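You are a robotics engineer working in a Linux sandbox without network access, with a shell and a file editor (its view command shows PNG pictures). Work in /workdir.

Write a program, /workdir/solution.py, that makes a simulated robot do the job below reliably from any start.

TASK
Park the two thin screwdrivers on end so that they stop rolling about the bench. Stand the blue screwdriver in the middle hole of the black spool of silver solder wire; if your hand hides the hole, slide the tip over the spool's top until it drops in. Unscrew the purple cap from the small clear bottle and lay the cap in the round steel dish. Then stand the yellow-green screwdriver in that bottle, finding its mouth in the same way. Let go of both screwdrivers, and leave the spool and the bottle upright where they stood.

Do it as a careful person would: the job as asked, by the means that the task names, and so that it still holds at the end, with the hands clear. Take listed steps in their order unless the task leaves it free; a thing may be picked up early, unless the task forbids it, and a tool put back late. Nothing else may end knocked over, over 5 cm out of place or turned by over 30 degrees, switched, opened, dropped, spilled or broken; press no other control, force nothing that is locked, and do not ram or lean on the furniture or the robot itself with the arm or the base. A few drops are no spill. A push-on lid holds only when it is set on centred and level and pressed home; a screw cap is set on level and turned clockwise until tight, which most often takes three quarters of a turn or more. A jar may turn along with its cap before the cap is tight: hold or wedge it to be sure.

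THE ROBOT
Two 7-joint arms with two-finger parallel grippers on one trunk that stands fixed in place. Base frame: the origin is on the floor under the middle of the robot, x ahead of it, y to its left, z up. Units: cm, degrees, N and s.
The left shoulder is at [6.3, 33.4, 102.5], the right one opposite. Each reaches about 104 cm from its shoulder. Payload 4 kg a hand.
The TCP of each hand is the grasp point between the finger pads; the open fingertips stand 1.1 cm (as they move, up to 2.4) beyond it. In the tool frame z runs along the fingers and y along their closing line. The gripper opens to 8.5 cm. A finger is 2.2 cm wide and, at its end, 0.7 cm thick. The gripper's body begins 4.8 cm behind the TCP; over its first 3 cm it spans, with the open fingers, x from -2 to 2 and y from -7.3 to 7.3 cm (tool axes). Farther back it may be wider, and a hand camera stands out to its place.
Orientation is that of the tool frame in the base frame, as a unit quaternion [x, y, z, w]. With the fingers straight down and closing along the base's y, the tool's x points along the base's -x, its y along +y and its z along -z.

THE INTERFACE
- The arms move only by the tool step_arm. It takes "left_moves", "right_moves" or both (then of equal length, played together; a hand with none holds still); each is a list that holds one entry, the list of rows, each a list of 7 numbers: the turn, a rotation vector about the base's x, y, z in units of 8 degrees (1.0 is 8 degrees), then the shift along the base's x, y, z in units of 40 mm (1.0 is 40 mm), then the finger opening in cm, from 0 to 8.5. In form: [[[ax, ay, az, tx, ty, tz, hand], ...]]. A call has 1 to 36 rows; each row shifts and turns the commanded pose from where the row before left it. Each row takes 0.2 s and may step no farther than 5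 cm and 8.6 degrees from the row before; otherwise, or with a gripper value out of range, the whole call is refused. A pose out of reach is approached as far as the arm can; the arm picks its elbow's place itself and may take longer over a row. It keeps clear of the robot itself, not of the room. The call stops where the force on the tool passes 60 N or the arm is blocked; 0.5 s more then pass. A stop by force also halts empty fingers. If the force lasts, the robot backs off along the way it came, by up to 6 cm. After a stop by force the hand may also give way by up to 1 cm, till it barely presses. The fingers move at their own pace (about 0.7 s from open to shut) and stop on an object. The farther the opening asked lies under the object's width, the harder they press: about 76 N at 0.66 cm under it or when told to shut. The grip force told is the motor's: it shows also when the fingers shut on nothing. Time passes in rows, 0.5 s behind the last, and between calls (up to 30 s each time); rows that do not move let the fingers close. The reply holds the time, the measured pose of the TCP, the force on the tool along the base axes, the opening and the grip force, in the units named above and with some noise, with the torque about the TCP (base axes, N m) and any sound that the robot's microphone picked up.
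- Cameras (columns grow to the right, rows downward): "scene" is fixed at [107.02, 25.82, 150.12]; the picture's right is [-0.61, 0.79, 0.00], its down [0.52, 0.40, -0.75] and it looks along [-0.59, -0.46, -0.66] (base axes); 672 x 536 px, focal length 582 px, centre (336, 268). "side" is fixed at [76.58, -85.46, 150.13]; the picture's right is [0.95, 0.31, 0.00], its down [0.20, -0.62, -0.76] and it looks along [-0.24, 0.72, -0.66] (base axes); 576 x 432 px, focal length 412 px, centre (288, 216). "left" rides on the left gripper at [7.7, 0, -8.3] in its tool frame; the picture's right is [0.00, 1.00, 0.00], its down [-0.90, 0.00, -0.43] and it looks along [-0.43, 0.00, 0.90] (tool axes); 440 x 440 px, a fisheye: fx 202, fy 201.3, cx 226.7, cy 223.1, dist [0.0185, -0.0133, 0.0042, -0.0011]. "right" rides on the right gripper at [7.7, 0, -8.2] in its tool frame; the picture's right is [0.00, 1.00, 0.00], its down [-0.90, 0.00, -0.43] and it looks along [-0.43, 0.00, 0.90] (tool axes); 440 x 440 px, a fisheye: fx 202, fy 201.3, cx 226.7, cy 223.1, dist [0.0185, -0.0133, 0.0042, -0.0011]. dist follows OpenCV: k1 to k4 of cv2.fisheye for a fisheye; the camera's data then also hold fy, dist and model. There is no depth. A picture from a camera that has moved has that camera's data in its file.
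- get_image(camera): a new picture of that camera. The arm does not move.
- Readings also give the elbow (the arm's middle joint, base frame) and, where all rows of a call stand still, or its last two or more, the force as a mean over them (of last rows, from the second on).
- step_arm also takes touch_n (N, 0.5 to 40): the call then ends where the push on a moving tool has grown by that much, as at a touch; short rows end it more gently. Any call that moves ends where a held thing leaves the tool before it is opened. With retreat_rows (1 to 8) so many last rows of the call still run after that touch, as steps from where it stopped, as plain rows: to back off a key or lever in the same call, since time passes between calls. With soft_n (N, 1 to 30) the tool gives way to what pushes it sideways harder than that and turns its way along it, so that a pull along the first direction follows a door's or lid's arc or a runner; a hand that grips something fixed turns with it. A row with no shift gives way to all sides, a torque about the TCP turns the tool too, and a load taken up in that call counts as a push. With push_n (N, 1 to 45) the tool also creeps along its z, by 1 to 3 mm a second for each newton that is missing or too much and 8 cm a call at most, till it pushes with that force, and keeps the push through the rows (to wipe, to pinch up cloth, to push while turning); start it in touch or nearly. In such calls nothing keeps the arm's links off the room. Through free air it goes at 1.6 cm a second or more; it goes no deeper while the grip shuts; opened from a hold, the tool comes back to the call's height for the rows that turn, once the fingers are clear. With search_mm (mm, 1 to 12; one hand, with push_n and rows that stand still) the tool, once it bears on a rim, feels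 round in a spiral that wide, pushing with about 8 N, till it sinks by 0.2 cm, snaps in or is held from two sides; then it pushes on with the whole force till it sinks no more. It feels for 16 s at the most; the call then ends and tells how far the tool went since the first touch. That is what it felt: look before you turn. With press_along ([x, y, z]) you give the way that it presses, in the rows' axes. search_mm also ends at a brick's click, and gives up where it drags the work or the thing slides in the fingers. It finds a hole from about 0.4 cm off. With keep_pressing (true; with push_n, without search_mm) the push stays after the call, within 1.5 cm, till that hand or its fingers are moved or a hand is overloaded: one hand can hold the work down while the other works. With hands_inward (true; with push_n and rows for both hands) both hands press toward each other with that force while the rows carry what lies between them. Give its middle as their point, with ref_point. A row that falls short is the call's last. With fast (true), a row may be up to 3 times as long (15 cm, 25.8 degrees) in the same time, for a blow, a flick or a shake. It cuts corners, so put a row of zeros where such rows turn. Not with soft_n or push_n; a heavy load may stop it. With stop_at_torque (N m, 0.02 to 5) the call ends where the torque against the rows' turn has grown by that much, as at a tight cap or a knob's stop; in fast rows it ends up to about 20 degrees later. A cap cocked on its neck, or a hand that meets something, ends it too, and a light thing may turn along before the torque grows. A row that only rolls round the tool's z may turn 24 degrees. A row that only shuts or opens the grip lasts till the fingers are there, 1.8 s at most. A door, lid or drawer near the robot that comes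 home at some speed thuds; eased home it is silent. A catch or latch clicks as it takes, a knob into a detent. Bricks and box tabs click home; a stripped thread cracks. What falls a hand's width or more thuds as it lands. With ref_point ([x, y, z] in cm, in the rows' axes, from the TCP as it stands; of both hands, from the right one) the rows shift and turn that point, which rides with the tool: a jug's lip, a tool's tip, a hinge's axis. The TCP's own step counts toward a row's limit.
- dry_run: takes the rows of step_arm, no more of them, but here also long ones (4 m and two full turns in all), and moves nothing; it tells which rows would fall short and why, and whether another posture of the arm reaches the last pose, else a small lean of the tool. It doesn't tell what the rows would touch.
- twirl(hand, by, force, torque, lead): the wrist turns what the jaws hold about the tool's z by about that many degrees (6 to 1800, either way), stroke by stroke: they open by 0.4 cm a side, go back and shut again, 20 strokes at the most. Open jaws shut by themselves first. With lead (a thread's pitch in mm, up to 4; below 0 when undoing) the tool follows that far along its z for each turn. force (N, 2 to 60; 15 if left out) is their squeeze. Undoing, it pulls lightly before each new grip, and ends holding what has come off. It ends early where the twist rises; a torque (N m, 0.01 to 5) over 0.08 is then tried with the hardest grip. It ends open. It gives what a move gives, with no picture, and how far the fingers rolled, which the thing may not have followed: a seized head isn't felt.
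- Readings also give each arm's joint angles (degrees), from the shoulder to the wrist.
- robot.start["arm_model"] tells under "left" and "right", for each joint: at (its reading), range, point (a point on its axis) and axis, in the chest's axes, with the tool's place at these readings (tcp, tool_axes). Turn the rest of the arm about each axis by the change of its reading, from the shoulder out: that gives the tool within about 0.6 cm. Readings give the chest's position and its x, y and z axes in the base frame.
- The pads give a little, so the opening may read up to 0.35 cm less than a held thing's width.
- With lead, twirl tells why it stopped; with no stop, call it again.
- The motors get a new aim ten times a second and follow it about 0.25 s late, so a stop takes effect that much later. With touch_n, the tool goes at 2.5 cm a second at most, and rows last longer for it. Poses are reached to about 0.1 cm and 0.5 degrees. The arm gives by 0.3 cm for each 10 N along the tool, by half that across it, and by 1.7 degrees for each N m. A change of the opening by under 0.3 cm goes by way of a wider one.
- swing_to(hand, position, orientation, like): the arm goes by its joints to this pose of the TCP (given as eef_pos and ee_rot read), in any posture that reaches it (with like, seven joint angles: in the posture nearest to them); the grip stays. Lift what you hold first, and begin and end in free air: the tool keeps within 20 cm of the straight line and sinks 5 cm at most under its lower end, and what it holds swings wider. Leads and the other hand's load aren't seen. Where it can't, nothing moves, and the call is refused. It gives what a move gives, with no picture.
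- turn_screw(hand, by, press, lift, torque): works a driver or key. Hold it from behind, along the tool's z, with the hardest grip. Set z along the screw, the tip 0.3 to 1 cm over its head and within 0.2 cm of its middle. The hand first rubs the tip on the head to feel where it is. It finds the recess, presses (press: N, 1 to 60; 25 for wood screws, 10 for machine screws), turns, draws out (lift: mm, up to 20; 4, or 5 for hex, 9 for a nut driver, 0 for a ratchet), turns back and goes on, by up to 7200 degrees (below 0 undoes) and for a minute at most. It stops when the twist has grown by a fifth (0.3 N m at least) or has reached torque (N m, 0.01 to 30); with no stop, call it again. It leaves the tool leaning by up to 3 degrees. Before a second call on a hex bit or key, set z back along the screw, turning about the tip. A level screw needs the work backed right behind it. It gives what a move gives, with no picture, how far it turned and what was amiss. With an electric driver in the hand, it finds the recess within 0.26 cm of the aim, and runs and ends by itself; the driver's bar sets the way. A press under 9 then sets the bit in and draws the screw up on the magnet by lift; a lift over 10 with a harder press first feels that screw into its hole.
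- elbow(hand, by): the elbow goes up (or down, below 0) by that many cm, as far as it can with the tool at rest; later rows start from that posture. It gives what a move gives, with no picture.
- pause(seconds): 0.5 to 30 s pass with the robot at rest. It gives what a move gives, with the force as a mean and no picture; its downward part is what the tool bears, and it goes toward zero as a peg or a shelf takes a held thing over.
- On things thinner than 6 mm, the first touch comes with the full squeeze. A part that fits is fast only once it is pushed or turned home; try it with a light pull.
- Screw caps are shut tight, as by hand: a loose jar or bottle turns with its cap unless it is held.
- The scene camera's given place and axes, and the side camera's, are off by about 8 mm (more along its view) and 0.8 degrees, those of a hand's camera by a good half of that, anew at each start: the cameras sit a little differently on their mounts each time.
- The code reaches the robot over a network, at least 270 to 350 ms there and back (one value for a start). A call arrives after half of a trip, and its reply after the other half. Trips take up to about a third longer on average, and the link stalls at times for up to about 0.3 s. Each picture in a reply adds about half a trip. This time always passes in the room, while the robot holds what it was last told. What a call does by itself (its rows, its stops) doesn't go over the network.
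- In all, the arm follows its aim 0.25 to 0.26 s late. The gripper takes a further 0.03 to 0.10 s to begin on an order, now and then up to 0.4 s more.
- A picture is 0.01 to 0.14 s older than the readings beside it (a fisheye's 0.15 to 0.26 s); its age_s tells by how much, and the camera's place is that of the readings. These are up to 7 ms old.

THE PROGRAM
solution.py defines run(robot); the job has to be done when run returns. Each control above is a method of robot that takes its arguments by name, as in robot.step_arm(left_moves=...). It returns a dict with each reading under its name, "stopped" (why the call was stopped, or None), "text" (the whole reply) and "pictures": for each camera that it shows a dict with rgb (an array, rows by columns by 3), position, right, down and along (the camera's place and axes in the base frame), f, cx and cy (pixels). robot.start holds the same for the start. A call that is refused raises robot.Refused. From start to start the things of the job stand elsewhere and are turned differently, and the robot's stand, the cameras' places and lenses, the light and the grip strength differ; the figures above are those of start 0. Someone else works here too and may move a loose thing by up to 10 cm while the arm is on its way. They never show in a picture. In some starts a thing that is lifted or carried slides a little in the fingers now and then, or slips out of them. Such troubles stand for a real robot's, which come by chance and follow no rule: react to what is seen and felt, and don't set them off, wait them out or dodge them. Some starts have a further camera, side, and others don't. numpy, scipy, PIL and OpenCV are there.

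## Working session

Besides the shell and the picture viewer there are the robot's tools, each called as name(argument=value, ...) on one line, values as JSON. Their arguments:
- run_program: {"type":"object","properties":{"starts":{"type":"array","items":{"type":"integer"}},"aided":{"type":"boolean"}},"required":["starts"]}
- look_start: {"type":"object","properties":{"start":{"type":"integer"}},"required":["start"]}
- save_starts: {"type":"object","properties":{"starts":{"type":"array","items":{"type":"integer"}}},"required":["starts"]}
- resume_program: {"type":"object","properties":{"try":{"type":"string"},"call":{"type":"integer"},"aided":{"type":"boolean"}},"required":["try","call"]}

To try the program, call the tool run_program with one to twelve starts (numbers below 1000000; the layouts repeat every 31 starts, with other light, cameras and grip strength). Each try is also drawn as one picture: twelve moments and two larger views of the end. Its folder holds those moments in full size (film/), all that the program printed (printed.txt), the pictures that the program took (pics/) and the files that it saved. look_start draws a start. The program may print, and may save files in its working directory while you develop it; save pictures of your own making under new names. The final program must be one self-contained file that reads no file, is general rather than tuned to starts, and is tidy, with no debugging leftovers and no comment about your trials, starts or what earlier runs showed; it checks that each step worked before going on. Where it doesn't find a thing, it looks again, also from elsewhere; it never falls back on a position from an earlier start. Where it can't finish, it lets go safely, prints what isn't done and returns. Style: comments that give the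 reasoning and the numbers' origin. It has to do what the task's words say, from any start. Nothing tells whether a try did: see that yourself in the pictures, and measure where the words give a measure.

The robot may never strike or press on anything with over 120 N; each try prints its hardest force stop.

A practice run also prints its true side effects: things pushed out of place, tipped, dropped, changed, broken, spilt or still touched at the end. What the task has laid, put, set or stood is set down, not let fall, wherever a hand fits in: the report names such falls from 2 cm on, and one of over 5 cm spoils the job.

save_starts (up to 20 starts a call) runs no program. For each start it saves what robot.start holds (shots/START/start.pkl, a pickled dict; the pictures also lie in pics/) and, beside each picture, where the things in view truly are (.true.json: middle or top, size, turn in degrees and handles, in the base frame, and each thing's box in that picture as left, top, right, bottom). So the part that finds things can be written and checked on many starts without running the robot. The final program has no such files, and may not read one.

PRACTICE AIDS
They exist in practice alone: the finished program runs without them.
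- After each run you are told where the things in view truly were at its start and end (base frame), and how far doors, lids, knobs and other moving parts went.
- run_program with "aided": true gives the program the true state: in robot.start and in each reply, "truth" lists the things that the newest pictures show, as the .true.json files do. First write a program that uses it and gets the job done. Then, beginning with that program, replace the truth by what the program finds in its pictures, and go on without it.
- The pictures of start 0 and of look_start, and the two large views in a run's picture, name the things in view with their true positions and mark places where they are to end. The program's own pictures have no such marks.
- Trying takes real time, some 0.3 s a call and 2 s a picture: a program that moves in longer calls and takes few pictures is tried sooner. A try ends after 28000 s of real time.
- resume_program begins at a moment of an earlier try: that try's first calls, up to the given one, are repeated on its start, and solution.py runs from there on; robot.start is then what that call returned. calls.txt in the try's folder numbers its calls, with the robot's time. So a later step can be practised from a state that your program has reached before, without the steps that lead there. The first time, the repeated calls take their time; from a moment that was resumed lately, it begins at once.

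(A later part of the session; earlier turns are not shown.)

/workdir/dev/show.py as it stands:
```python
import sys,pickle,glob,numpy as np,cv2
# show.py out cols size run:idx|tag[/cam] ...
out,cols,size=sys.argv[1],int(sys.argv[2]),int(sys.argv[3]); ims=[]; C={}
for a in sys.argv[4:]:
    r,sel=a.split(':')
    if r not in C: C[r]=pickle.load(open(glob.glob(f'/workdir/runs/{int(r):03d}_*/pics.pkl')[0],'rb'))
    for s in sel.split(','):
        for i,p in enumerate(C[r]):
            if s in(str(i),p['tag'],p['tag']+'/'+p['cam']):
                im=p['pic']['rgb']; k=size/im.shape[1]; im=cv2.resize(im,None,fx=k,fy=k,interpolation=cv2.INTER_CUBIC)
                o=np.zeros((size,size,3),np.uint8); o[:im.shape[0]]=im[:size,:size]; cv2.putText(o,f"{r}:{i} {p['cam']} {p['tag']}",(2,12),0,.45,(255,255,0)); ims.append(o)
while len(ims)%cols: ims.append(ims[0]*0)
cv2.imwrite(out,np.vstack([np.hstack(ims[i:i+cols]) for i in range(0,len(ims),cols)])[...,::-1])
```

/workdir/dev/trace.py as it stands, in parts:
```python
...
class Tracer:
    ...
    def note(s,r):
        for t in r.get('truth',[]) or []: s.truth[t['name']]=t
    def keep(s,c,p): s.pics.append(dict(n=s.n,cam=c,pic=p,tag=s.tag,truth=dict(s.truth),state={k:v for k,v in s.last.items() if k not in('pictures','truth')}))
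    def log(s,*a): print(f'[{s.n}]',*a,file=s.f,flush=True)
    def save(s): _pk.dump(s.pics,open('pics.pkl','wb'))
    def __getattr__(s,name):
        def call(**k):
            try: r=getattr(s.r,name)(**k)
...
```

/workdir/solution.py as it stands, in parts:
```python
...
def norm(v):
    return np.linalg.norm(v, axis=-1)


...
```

View /workdir/pics/a.png

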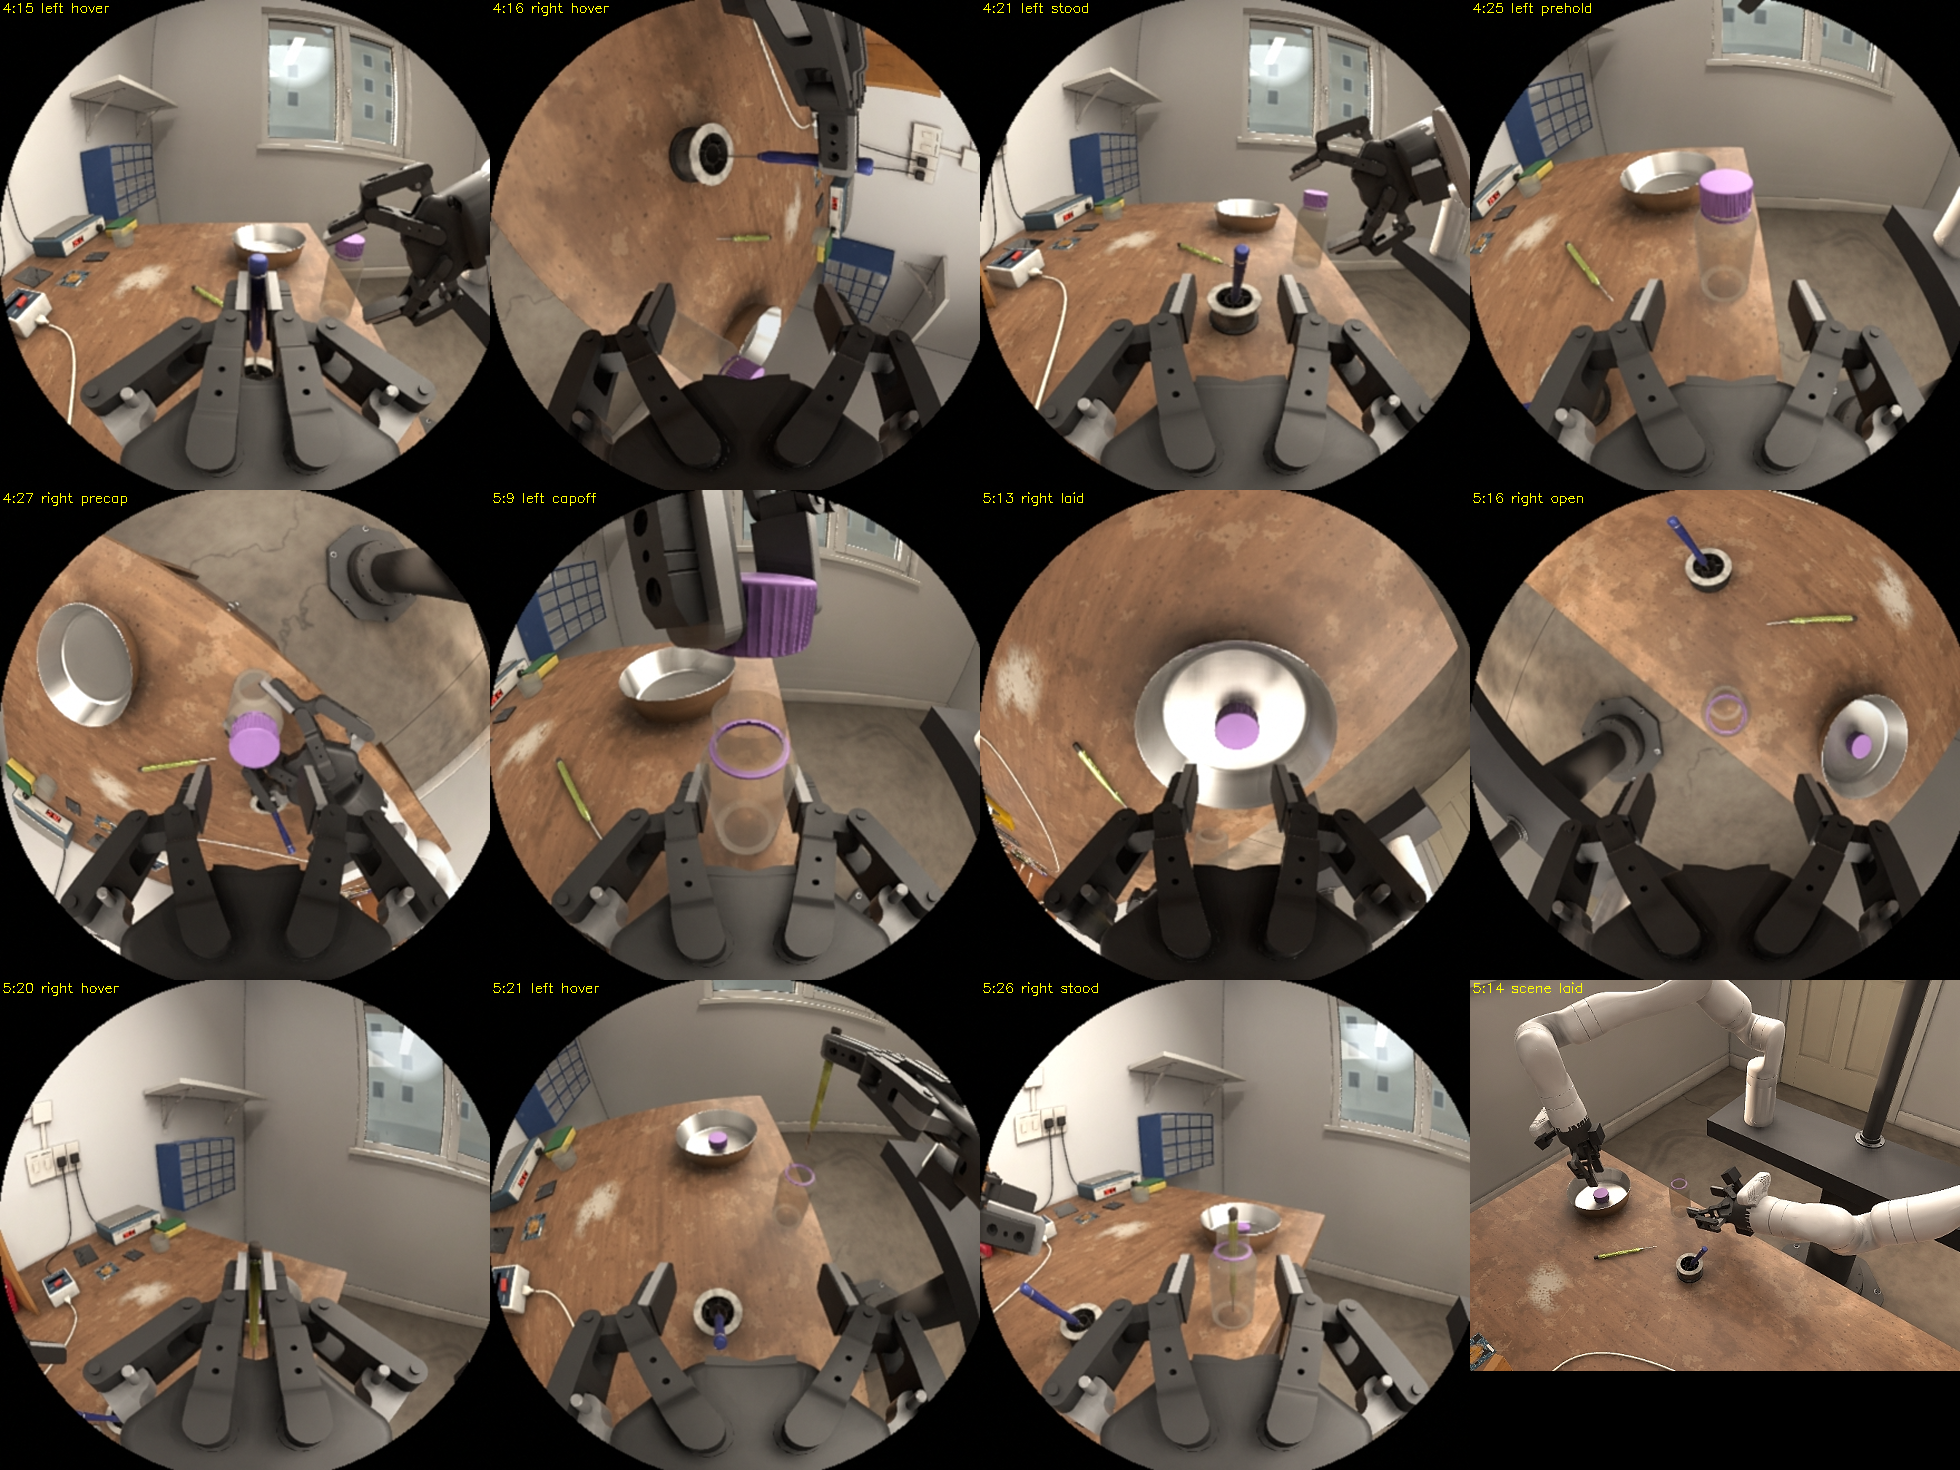

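```bash
cd /workdir; python3 - <<'E'
p='dev/trace.py'; s=open(p).read()
s=s.replace("""        for t in r.get('truth',[]) or []: s.truth[t['name']]=t
""","""        for t in r.get('truth',[]) or []:
            if t['name'] not in('blue screwdriver','green screwdriver','lid','solder spool','small clear bottle','steel parts dish'): continue
            o=s.truth.get(t['name'])
            if o and 'centre' in t and 'centre' in o and norm(np.array(o['centre'])-t['centre'])>0.25 and (t['foot_top_z'][0]<78.3): s.log('    TRUTH',t['name'],o['centre'],'->',t['centre'],t.get('yaw'),t.get('tilt'))
            s.truth[t['name']]=t
""")
open(p,'w').write(s)
p='dev/aided1.py'; s=open(p).read()
s=s.replace("0.35*","0.45*")
open(p,'w').write(s)
E
cat src/*.py dev/trace.py dev/aided1.py > solution.py
```

```text
(no output)
```

run_program(starts=[1,2,3,4,5,7], aided=true)

```text
start 1: the program crashed; ended at 343 s after 197 calls; force stops 0; side effects: none; picture: runs/006_start1/film.png
truly, at the start (base frame, cm): blue screwdriver middle [67.4, -21.1, 78.5], turned 8.0 degrees; solder spool middle [82.2, -10.6, 79.4], turned 6.0 degrees; small clear bottle middle [81.6, -25.1, 83.6], turned 0.0 degrees; steel parts dish middle [82.5, -46.9, 80.1], turned -42.0 degrees; green screwdriver middle [71.6, -7.9, 78.4], turned 148.0 degrees
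truly, at the end (base frame, cm): blue screwdriver middle [80.2, -9.2, 83.3], turned -151.0 degrees; solder spool middle [82.2, -10.6, 79.4], turned 6.0 degrees; small clear bottle middle [81.7, -25.1, 83.6], turned 2.0 degrees; steel parts dish middle [82.5, -46.9, 80.1], turned -42.0 degrees; green screwdriver middle [81.8, -24.6, 85.1], turned -130.0 degrees; lid middle [82.6, -47.0, 79.3], turned -90.0 degrees; usb plug middle [111.1, -20.0, 79.1], turned -90.0 degrees; tape scrap middle [112.6, 3.2, 78.1], turned -175.0 degrees; charger switch middle [114.7, -20.0, 82.0], turned to -9.0 degrees (shut -9.0, open 9.0); bench charger middle [117.0, -20.0, 79.8], turned -90.0 degrees; spares case middle [115.0, 8.0, 80.7], turned -107.0 degrees; charging cable middle [98.6, 25.6, 78.2]; short old battery middle [113.3, 11.7, 79.5], turned -88.0 degrees; yellow parts tray middle [112.4, 12.7, 79.0], turned -94.0 degrees; empty pouch middle [117.2, 3.1, 79.5], turned -77.0 degrees; rubber band middle [112.1, 15.5, 80.9], turned -62.0 degrees
truly, parts that move: charger switch turns from -9 (shut) to 9 (open) degrees: -9 at the start, -9 to -9 on the way, -9 at the end; heater knob turns from 0 (shut) to 120 (open) degrees: 0 at the start, 0 to 0 on the way, 0 at the end
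True
True
Traceback (most recent call last):
  File "solution.py", line 956, in run
    try: job(tr)
         ~~~^^^^
  File "solution.py", line 1039, in job
    stand(GREEN)
    ~~~~~^^^^^^^
  File "solution.py", line 1006, in stand
    b.grip(h,2); b.grip(h,5); pics('letgo',o); b.follow(h,b.pose(h).backed(RETREAT),0.7); pics('stood',h,o,'scene','side'); inhand(h,D,g)
                                               ~~~~~~~~^^^^^^^^^^^^^^^^^^^^^^^^^^^^^^^^^
  File "solution.py", line 867, in follow
    raise Setback(f"the {hand} hand did not get to its pose: {stopped or 'out of reach'}")
<run_path>.Setback: the right hand did not get to its pose: out of reach

start 2: the program crashed; ended at 90 s after 45 calls; force stops 0; side effects: none; picture: runs/006_start2/film.png
truly, at the start (base frame, cm): blue screwdriver middle [79.2, -4.7, 78.5], turned -50.0 degrees; solder spool middle [71.7, 18.9, 79.4], turned 28.0 degrees; small clear bottle middle [73.5, -19.5, 83.6], turned 180.0 degrees; steel parts dish middle [67.9, -39.3, 80.1], turned -23.0 degrees; green screwdriver middle [61.8, 0.4, 78.4], turned 83.0 degrees
truly, at the end (base frame, cm): blue screwdriver middle [59.2, -16.5, 78.5], turned -10.0 degrees; solder spool middle [71.7, 18.9, 79.4], turned 28.0 degrees; small clear bottle middle [73.5, -19.5, 83.6], turned 180.0 degrees; steel parts dish middle [67.9, -39.3, 80.1], turned -23.0 degrees; green screwdriver middle [61.8, 0.4, 78.4], turned 83.0 degrees; lid middle [73.5, -19.5, 88.6], turned 180.0 degrees
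truly, parts that move: charger switch turns from -9 (shut) to 9 (open) degrees: -9 at the start, -9 to -9 on the way, -9 at the end
True
True
Traceback (most recent call last):
  File "solution.py", line 956, in run
    try: job(tr)
         ~~~^^^^
  File "solution.py", line 1011, in job
    stand(BLUE)
    ~~~~~^^^^^^
  File "solution.py", line 995, in stand
    pick(g,D); h=g.hand; o=OTHER[h]; arm=b.arms[h]
    ~~~~^^^^^
  File "solution.py", line 979, in pick
    go(h,arm.drawn_in(g.pose.shifted(PICK_RISE*UP))); pics('prepick',h)
    ~~^^^^^^^^^^^^^^^^^^^^^^^^^^^^^^^^^^^^^^^^^^^^^^
  File "solution.py", line 966, in go
    if not b.travel(h,goal,Room(78,T,wo),ob):
           ~~~~~~~~^^^^^^^^^^^^^^^^^^^^^^^^^
  File "solution.py", line 911, in travel
    self.follow(hand, path, *((3.5, 8.0) if self.load[hand] is None else (2.0, 6.0)))
    ~~~~~~~~~~~^^^^^^^^^^^^^^^^^^^^^^^^^^^^^^^^^^^^^^^^^^^^^^^^^^^^^^^^^^^^^^^^^^^^^^
  File "solution.py", line 867, in follow
    raise Setback(f"the {hand} hand did not get to its pose: {stopped or 'out of reach'}")
<run_path>.Setback: the left hand did not get to its pose: out of reach

start 3: the program ran to its end; ended at 330 s after 188 calls; force stops 0; side effects: none; picture: runs/006_start3/film.png
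truly, at the start (base frame, cm): blue screwdriver middle [69.3, -10.7, 78.5], turned -25.0 degrees; solder spool middle [81.8, 28.6, 79.4], turned 100.0 degrees; small clear bottle middle [81.6, -20.0, 83.6], turned -94.0 degrees; steel parts dish middle [79.0, -48.7, 80.1], turned -21.0 degrees; green screwdriver middle [71.8, 6.3, 78.4], turned -43.0 degrees
truly, at the end (base frame, cm): blue screwdriver middle [80.8, 27.4, 83.1], turned -13.0 degrees; solder spool middle [81.8, 28.6, 79.4], turned 100.0 degrees; small clear bottle middle [81.5, -19.9, 83.6], turned -87.0 degrees; steel parts dish middle [79.0, -48.7, 80.1], turned -21.0 degrees; green screwdriver middle [81.1, -19.9, 85.1], turned -88.0 degrees; lid middle [78.7, -48.8, 79.3], turned -164.0 degrees
truly, parts that move: charger switch turns from -9 (shut) to 9 (open) degrees: -9 at the start, -9 to -9 on the way, -9 at the end; top bench drawer unit drawer slides from 0 (shut) to 273 (open) mm: 0 at the start, 0 to 0 on the way, 0 at the end
True
True

start 4: the program ran to its end; ended at 314 s after 173 calls; force stops 0; side effects: none; picture: runs/006_start4/film.png
truly, at the start (base frame, cm): blue screwdriver middle [57.2, -23.3, 78.5], turned -60.0 degrees; solder spool middle [62.6, -1.5, 79.4], turned 49.0 degrees; small clear bottle middle [72.0, -28.4, 83.6], turned 78.0 degrees; steel parts dish middle [68.2, -41.5, 80.1], turned -94.0 degrees; green screwdriver middle [69.7, -18.2, 78.4], turned -60.0 degrees; lid middle [72.0, -28.4, 88.6], turned 78.0 degrees
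truly, at the end (base frame, cm): blue screwdriver middle [62.7, -3.1, 83.1], turned 27.0 degrees; solder spool middle [62.6, -1.5, 79.4], turned 49.0 degrees; small clear bottle middle [72.1, -28.3, 83.6], turned 78.0 degrees; steel parts dish middle [68.2, -41.5, 80.1], turned -94.0 degrees; green screwdriver middle [72.5, -28.4, 85.1], turned -141.0 degrees; lid middle [67.9, -41.7, 79.3], turned 64.0 degrees; usb plug middle [84.6, 66.5, 110.0], turned 108.0 degrees; earbud middle [86.7, 65.3, 112.1], turned 130.0 degrees
truly, parts that move: charger switch turns from -9 (shut) to 9 (open) degrees: -9 at the start, -9 to -9 on the way, -9 at the end; top bench drawer unit drawer slides from 0 (shut) to 273 (open) mm: 0 at the start, 0 to 0 on the way, 0 at the end
True
True

start 5: the program crashed; ended at 123 s after 63 calls; force stops 0; side effects: none; picture: runs/006_start5/film.png
truly, at the start (base frame, cm): blue screwdriver middle [75.3, 12.3, 78.5], turned 95.0 degrees; solder spool middle [74.8, -10.5, 79.4], turned -11.0 degrees; small clear bottle middle [81.7, -19.6, 83.6], turned 77.0 degrees; steel parts dish middle [68.6, -35.4, 80.1], turned 132.0 degrees; green screwdriver middle [77.7, -4.0, 78.4], turned -76.0 degrees
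truly, at the end (base frame, cm): blue screwdriver middle [75.6, -11.8, 83.1], turned -164.0 degrees; solder spool middle [74.8, -10.5, 79.4], turned -11.0 degrees; small clear bottle middle [81.7, -19.6, 83.6], turned 77.0 degrees; steel parts dish middle [68.6, -35.4, 80.1], turned 132.0 degrees; green screwdriver middle [77.7, -4.0, 78.4], turned -76.0 degrees; lid middle [81.7, -19.6, 88.6], turned 77.0 degrees
truly, parts that move: charger switch turns from -9 (shut) to 9 (open) degrees: -9 at the start, -9 to -9 on the way, -9 at the end
True
True
Traceback (most recent call last):
  File "solution.py", line 956, in run
    try: job(tr)
         ~~~^^^^
  File "solution.py", line 1012, in job
    foot=T['bottle']; P=plan_uncapping(b.arms,Room(78,T,['bottle']),foot,T['dish'])[0]; tr.log(P)
                        ~~~~~~~~~~~~~~~~~~~~~~~~~~~~~~~~~~~~~~~~~~~~~~~~~~~~~~~~~~~^^^
IndexError: list index out of range

start 7: the program crashed; ended at 261 s after 154 calls; force stops 0; side effects: none; picture: runs/006_start7/film.png
truly, at the start (base frame, cm): blue screwdriver middle [73.4, 6.6, 78.5], turned 47.0 degrees; solder spool middle [67.8, 28.9, 79.4], turned -71.0 degrees; small clear bottle middle [55.8, -7.4, 83.6], turned -30.0 degrees; steel parts dish middle [68.0, -31.4, 80.1], turned 91.0 degrees; green screwdriver middle [72.7, -4.6, 78.4], turned -38.0 degrees; lid middle [55.8, -7.4, 88.6], turned -30.0 degrees
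truly, at the end (base frame, cm): blue screwdriver middle [66.2, 26.8, 83.4], turned -60.0 degrees; solder spool middle [67.8, 28.9, 79.4], turned -71.0 degrees; small clear bottle middle [55.9, -7.4, 83.6], turned -29.0 degrees; steel parts dish middle [68.0, -31.4, 80.1], turned 91.0 degrees; green screwdriver middle [68.7, -4.7, 78.4], turned -19.0 degrees; lid middle [68.0, -31.3, 79.3], turned -119.0 degrees; charging cable middle [88.6, 20.6, 78.2]; tape scrap middle [102.6, -1.8, 78.1], turned -175.0 degrees; rubber band middle [102.1, 10.5, 80.9], turned -62.0 degrees; yellow parts tray middle [102.4, 7.7, 79.0], turned -94.0 degrees; short old battery middle [103.3, 6.7, 79.5], turned -88.0 degrees; spares case middle [105.0, 3.0, 80.7], turned -107.0 degrees; thin old battery middle [104.9, 6.3, 81.3], turned -128.0 degrees; speaker frame middle [105.3, 9.9, 80.8], turned -62.0 degrees; usb plug middle [101.1, -25.0, 79.1], turned -90.0 degrees; empty pouch middle [107.2, -1.9, 79.5], turned -77.0 degrees
truly, parts that move: charger switch turns from -9 (shut) to 9 (open) degrees: -9 at the start, -9 to -9 on the way, -9 at the end
True
True
Traceback (most recent call last):
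  File "solution.py", line 956, in run
    try: job(tr)
         ~~~^^^^
  File "solution.py", line 1039, in job
    stand(GREEN)
    ~~~~~^^^^^^^
  File "solution.py", line 995, in stand
    pick(g,D); h=g.hand; o=OTHER[h]; arm=b.arms[h]
    ~~~~^^^^^
  File "solution.py", line 979, in pick
    go(h,arm.drawn_in(g.pose.shifted(PICK_RISE*UP))); pics('prepick',h)
    ~~^^^^^^^^^^^^^^^^^^^^^^^^^^^^^^^^^^^^^^^^^^^^^^
  File "solution.py", line 966, in go
    if not b.travel(h,goal,Room(78,T,wo),ob):
           ~~~~~~~~^^^^^^^^^^^^^^^^^^^^^^^^^
  File "solution.py", line 911, in travel
    self.follow(hand, path, *((3.5, 8.0) if self.load[hand] is None else (2.0, 6.0)))
    ~~~~~~~~~~~^^^^^^^^^^^^^^^^^^^^^^^^^^^^^^^^^^^^^^^^^^^^^^^^^^^^^^^^^^^^^^^^^^^^^^
  File "solution.py", line 867, in follow
    raise Setback(f"the {hand} hand did not get to its pose: {stopped or 'out of reach'}")
<run_path>.Setback: the left hand did not get to its pose: out of reach
```

```bash
cd /workdir; ls runs
```

```text
002_start0
003_start0
004_start0
005_start0
006_start1
006_start2
006_start3
006_start4
006_start5
006_start7
```

```bash
cd /workdir; for s in 1 2 7; do echo == $s; grep -v '  pic\|  pause' runs/006_start$s/trace.txt | sed 's/, /,/g; s/M \[[^]]*\]//' | tail -4 | cut -c1-330; done; grep -h 'dry\|REFUS' runs/006*/trace.txt | cut -c1-250; grep  'inhand' runs/006*/trace.txt | sed "s/runs.006_//; s/.trace.txt//; s/inhand {'name': //; s/screwdriver', 'centre'://; s/'size.*'tilt'/tilt/; s/'foot[^}]*}//" | awk 'NR%4!=0' | cut -c1-120 | head -40; grep -h "'lid'" runs/006_start1/trace.txt | cut -c20-150
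```

```text
== 1
[193] inhand {'name': 'green screwdriver','centre': [81.7,-25.0,85.3],'size': [0.8,13.5,0.8],'yaw': -129.0,'tilt': 90,'foot_top_z': [78.5,92.0]} exp [ 81.64 -24.95  85.23] [ 0. -0. -1.]
[194]   step_ r 1  t 337.9 [80.02,-23.6,90.29] F [0.27,0.01,0.04]  g 2.06 q [63,101,88,75,-2,28,-100] 
[195]   step_ r 1  t 339.1 [80.02,-23.61,90.29] F [0.13,-0.2,0.41]  g 5.03 q [63,101,88,75,-2,28,-100] 
[197]   step_ r 11  t 342.7 [75.2,-21.08,90.18] F [24.6,-14.7,-1.9]  g 4.96 q [68,101,87,75,-2,37,-99] 
== 2
[41]   step_ r 27 {'touch_n': 2.5} t 81.6 [59.36,-15.71,80.7] F [-0.7,0.1,0.5]  g 0.99 q [-2,47,-16,90,-12,39,80] stopped in row 21 (right hand): the force on the tool changed by as much as was asked
[42]   step_ r 1  t 82.9 [59.35,-15.7,80.69] F [0.08,-0.06,0.19]  g 3.2 q [-2,47,-16,90,-12,39,80] 
[43]   step_ r 6  t 84.9 [59.44,-15.99,85.49] F [-0.4,-0.6,0.8]  g 3.2 q [-3,42,-16,88,-11,45,79] 
[45]   step_ l 16  t 89.5 [60.98,-11.12,86.6] F [-6.4,36.2,11.3]  g 3.22 q [40,58,18,48,-30,70,-103] 
== 7
[151]     TRUTH green screwdriver [68.7,-4.7,78.8] -> [68.7,-4.7,78.4] -19.0 0
[151]   step_ r 1  t 255.3 [69.34,-2.66,81.38] F [0.11,-0.05,0.02]  g 3.2 q [17,63,-16,48,7,64,46] 
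[152]   step_ r 5  t 257.1 [69.31,-2.76,85.63] F [0.5,0.2,-0.1]  g 3.2 q [17,60,-16,45,7,69,46] 
[154]   step_ l 14  t 261.2 [70.3,1.52,86.58] F [-14.4,23.5,12.0]  g 3.2 q [25,60,11,43,-23,71,96] 
start1:[38] 'blue  [67.3, -21.1, 81.5], tilt: 1,  exp [ 67.32 -21.06  81.59] [ 0.14 -0.99  0.  ]
start1:[48] 'blue  [82.2, -10.6, 87.9], tilt: 91,  exp [ 82.25 -10.67  87.92] [-0. -0. -1.]
start1:[52] 'blue  [82.2, -10.5, 83.6], tilt: 91,  exp [ 82.14 -10.51  83.62] [-0.01 -0.   -1.  ]
start1:[179] 'green  [71.7, -7.9, 81.4], tilt: 1,  exp [71.68 -7.84 81.49] [ 0.53  0.85 -0.  ]
start1:[188] 'green  [81.6, -25.1, 97.4], tilt: 90,  exp [ 81.62 -25.03  97.33] [-0.    0.01 -1.  ]
start1:[193] 'green  [81.7, -25.0, 85.3], tilt: 90,  exp [ 81.64 -24.95  85.23] [ 0. -0. -1.]
start3:[38] 'blue  [69.3, -10.8, 81.4], tilt: 0,  exp [ 69.34 -10.76  81.48] [-0.42 -0.91  0.01]
start3:[47] 'blue  [81.8, 28.7, 87.9], tilt: 91,  exp [81.79 28.7  87.93] [ 0.  0. -1.]
start3:[51] 'blue  [81.7, 28.7, 83.6], tilt: 90,  exp [81.66 28.66 83.59] [-0.01 -0.   -1.  ]
start3:[162] 'green  [71.8, 6.3, 81.4], tilt: 1,  exp [71.78  6.34 81.39] [-0.68 -0.73 -0.  ]
start3:[171] 'green  [81.6, -20.0, 97.4], tilt: 90,  exp [ 81.59 -20.04  97.41] [-0.  0. -1.]
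start3:[176] 'green  [81.6, -20.0, 85.2], tilt: 91,  exp [ 81.61 -20.03  85.25] [ 0.01  0.   -1.  ]
start4:[38] 'blue  [57.2, -23.3, 81.5], tilt: 1,  exp [ 57.18 -23.25  81.5 ] [-0.87 -0.5   0.01]
start4:[47] 'blue  [62.6, -1.6, 87.9], tilt: 91,  exp [62.63 -1.54 88.  ] [ 0. -0. -1.]
start4:[51] 'blue  [62.6, -1.5, 83.6], tilt: 91,  exp [62.58 -1.52 83.66] [-0.  0. -1.]
start4:[147] 'green  [69.7, -18.3, 81.4], tilt: 1,  exp [ 69.65 -18.28  81.43] [-0.87 -0.5  -0.  ]
start4:[156] 'green  [72.1, -28.4, 97.5], tilt: 91,  exp [ 72.08 -28.33  97.46] [ 0.01 -0.   -1.  ]
start4:[161] 'green  [71.9, -28.3, 85.3], tilt: 90,  exp [ 71.88 -28.29  85.24] [-0.  0. -1.]
start5:[38] 'blue  [75.3, 12.3, 81.5], tilt: 2,  exp [75.26 12.3  81.5 ] [ 1.    0.09 -0.  ]
start5:[47] 'blue  [74.8, -10.5, 87.9], tilt: 91,  exp [ 74.78 -10.48  87.93] [-0.  0. -1.]
start5:[51] 'blue  [74.8, -10.6, 83.6], tilt: 91,  exp [ 74.79 -10.55  83.61] [-0. -0. -1.]
start7:[38] 'blue  [73.4, 6.5, 81.5], tilt: 1,  exp [73.42  6.56 81.47] [ 0.73 -0.68 -0.  ]
start7:[47] 'blue  [67.8, 28.9, 87.9], tilt: 91,  exp [67.78 28.87 87.99] [ 0. -0. -1.]
start7:[51] 'blue  [67.7, 28.9, 83.6], tilt: 91,  exp [67.69 28.87 83.63] [-0.01  0.   -1.  ]
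start7:[147] 'green  [72.6, -4.7, 81.0], tilt: 6,  exp [72.67 -4.64 81.41] [-0.61 -0.79 -0.  ]
, 'centre': [81.6, -25.0, 88.7], 'size': [3.6, 3.6, 1.9], 'yaw': 50.0, 'tilt': 0, 'foot_top_z': [87.7, 89.6]} [81.7, -25.0, 83.6] [
, 'centre': [81.7, -25.1, 88.7], 'size': [3.6, 3.6, 1.9], 'yaw': 100.0, 'tilt': 0, 'foot_top_z': [87.7, 89.7]} [81.7, -25.1, 83.6] 
', 'centre': [81.7, -25.0, 88.8], 'size': [3.6, 3.6, 1.9], 'yaw': 150.0, 'tilt': 0, 'foot_top_z': [87.8, 89.7]} [81.7, -25.0, 83.6]
', 'centre': [81.7, -25.0, 88.8], 'size': [3.6, 3.6, 1.9], 'yaw': -161.0, 'tilt': 0, 'foot_top_z': [87.8, 89.8]} [81.7, -25.0, 83.6
', 'centre': [81.7, -25.1, 88.9], 'size': [3.6, 3.6, 1.9], 'yaw': -111.0, 'tilt': 0, 'foot_top_z': [87.9, 89.8]} [81.7, -25.1, 83.6
', 'centre': [81.7, -25.0, 89.0], 'size': [3.6, 3.6, 1.9], 'yaw': -61.0, 'tilt': 1, 'foot_top_z': [88.0, 90.0]} [81.7, -25.1, 83.6]
```

```bash
cd /workdir; grep -v '  pic\|  pause' runs/006_start7/trace.txt | sed 's/, /,/g; s/M \[[^]]*\]//' | tail -16 | head -12| cut -c1-230; sed -i "s|glob.glob(f'/workdir/runs/{int(r):03d}_\*/pics.pkl')\[0\]|glob.glob(f'/workdir/runs/{int(r.split(\".\")[0]):03d}_start'+(r.split('.')[1] if '.' in r else '*')+'/pics.pkl')[0]|" dev/show.py; python3 dev/show.py pics/a.png 4 490 6.1:hover/scene,hover/side 6.7:lifted/right 6.1:hover/left 6.3:hover/left,hover/right,open
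```

```text
[139]   step_ r 5  t 235.4 [73.86,-3.04,81.12] F [-0.4,0.9,0.1]  g 3.23 q [19,68,-11,35,5,69,28] 
[140]   step_ r 16 {'touch_n': 2.5} t 239.0 [73.96,-3.07,80.49] F [0.4,0.6,0.7]  g 3.23 q [19,68,-10,35,5,68,28] stopped in row 14 (right hand): the force on the tool changed by as much as was asked
[140] touch True [ 0.01 -0.08 -0.14]
[141]   step_ r 2  t 240.2 [74.01,-2.94,80.61] F [-0.5,-0.2,-0.1]  g 3.23 q [19,69,-11,34,5,69,28] 
[142]   step_ r 1  t 241.4 [74.01,-2.92,80.6] F [-0.15,0.16,0.28]  g 1.63 q [19,69,-11,34,5,69,28] 
[143]   step_ r 1  t 242.8 [74.01,-2.92,80.59] F [-0.03,-0.15,0.01]  g 0.72 q [19,69,-11,34,5,69,28] 
[144] gap 1.63 0.72 [-0.45 -0.08  0.26]
[145]   step_ r 5  t 246.4 [73.93,-3.04,83.64] F [0.0,0.5,-0.2]  g 0.72 q [19,67,-11,33,5,72,28] 
[147] inhand {'name': 'green screwdriver','centre': [72.6,-4.7,81.0],'size': [0.8,13.5,0.8],'yaw': -38.0,'tilt': 6,'foot_top_z': [79.9,82.2]} exp [72.67 -4.64 81.41] [-0.61 -0.79 -0.  ]
[149]   step_ r 4  t 250.0 [69.31,-2.67,82.6] F [-1.0,0.3,0.2]  g 0.72 q [17,62,-16,48,7,65,46] 
[150]     TRUTH green screwdriver [68.6,-4.7,80.0] -> [68.7,-4.7,78.8] -18.0 6
[150]   step_ r 25 {'touch_n': 2.5} t 254.0 [69.36,-2.67,81.39] F [0.8,0.4,1.1]  g 0.72 q [17,63,-16,48,7,64,46] stopped in row 16 (right hand): the force on the tool changed by as much as was asked
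```

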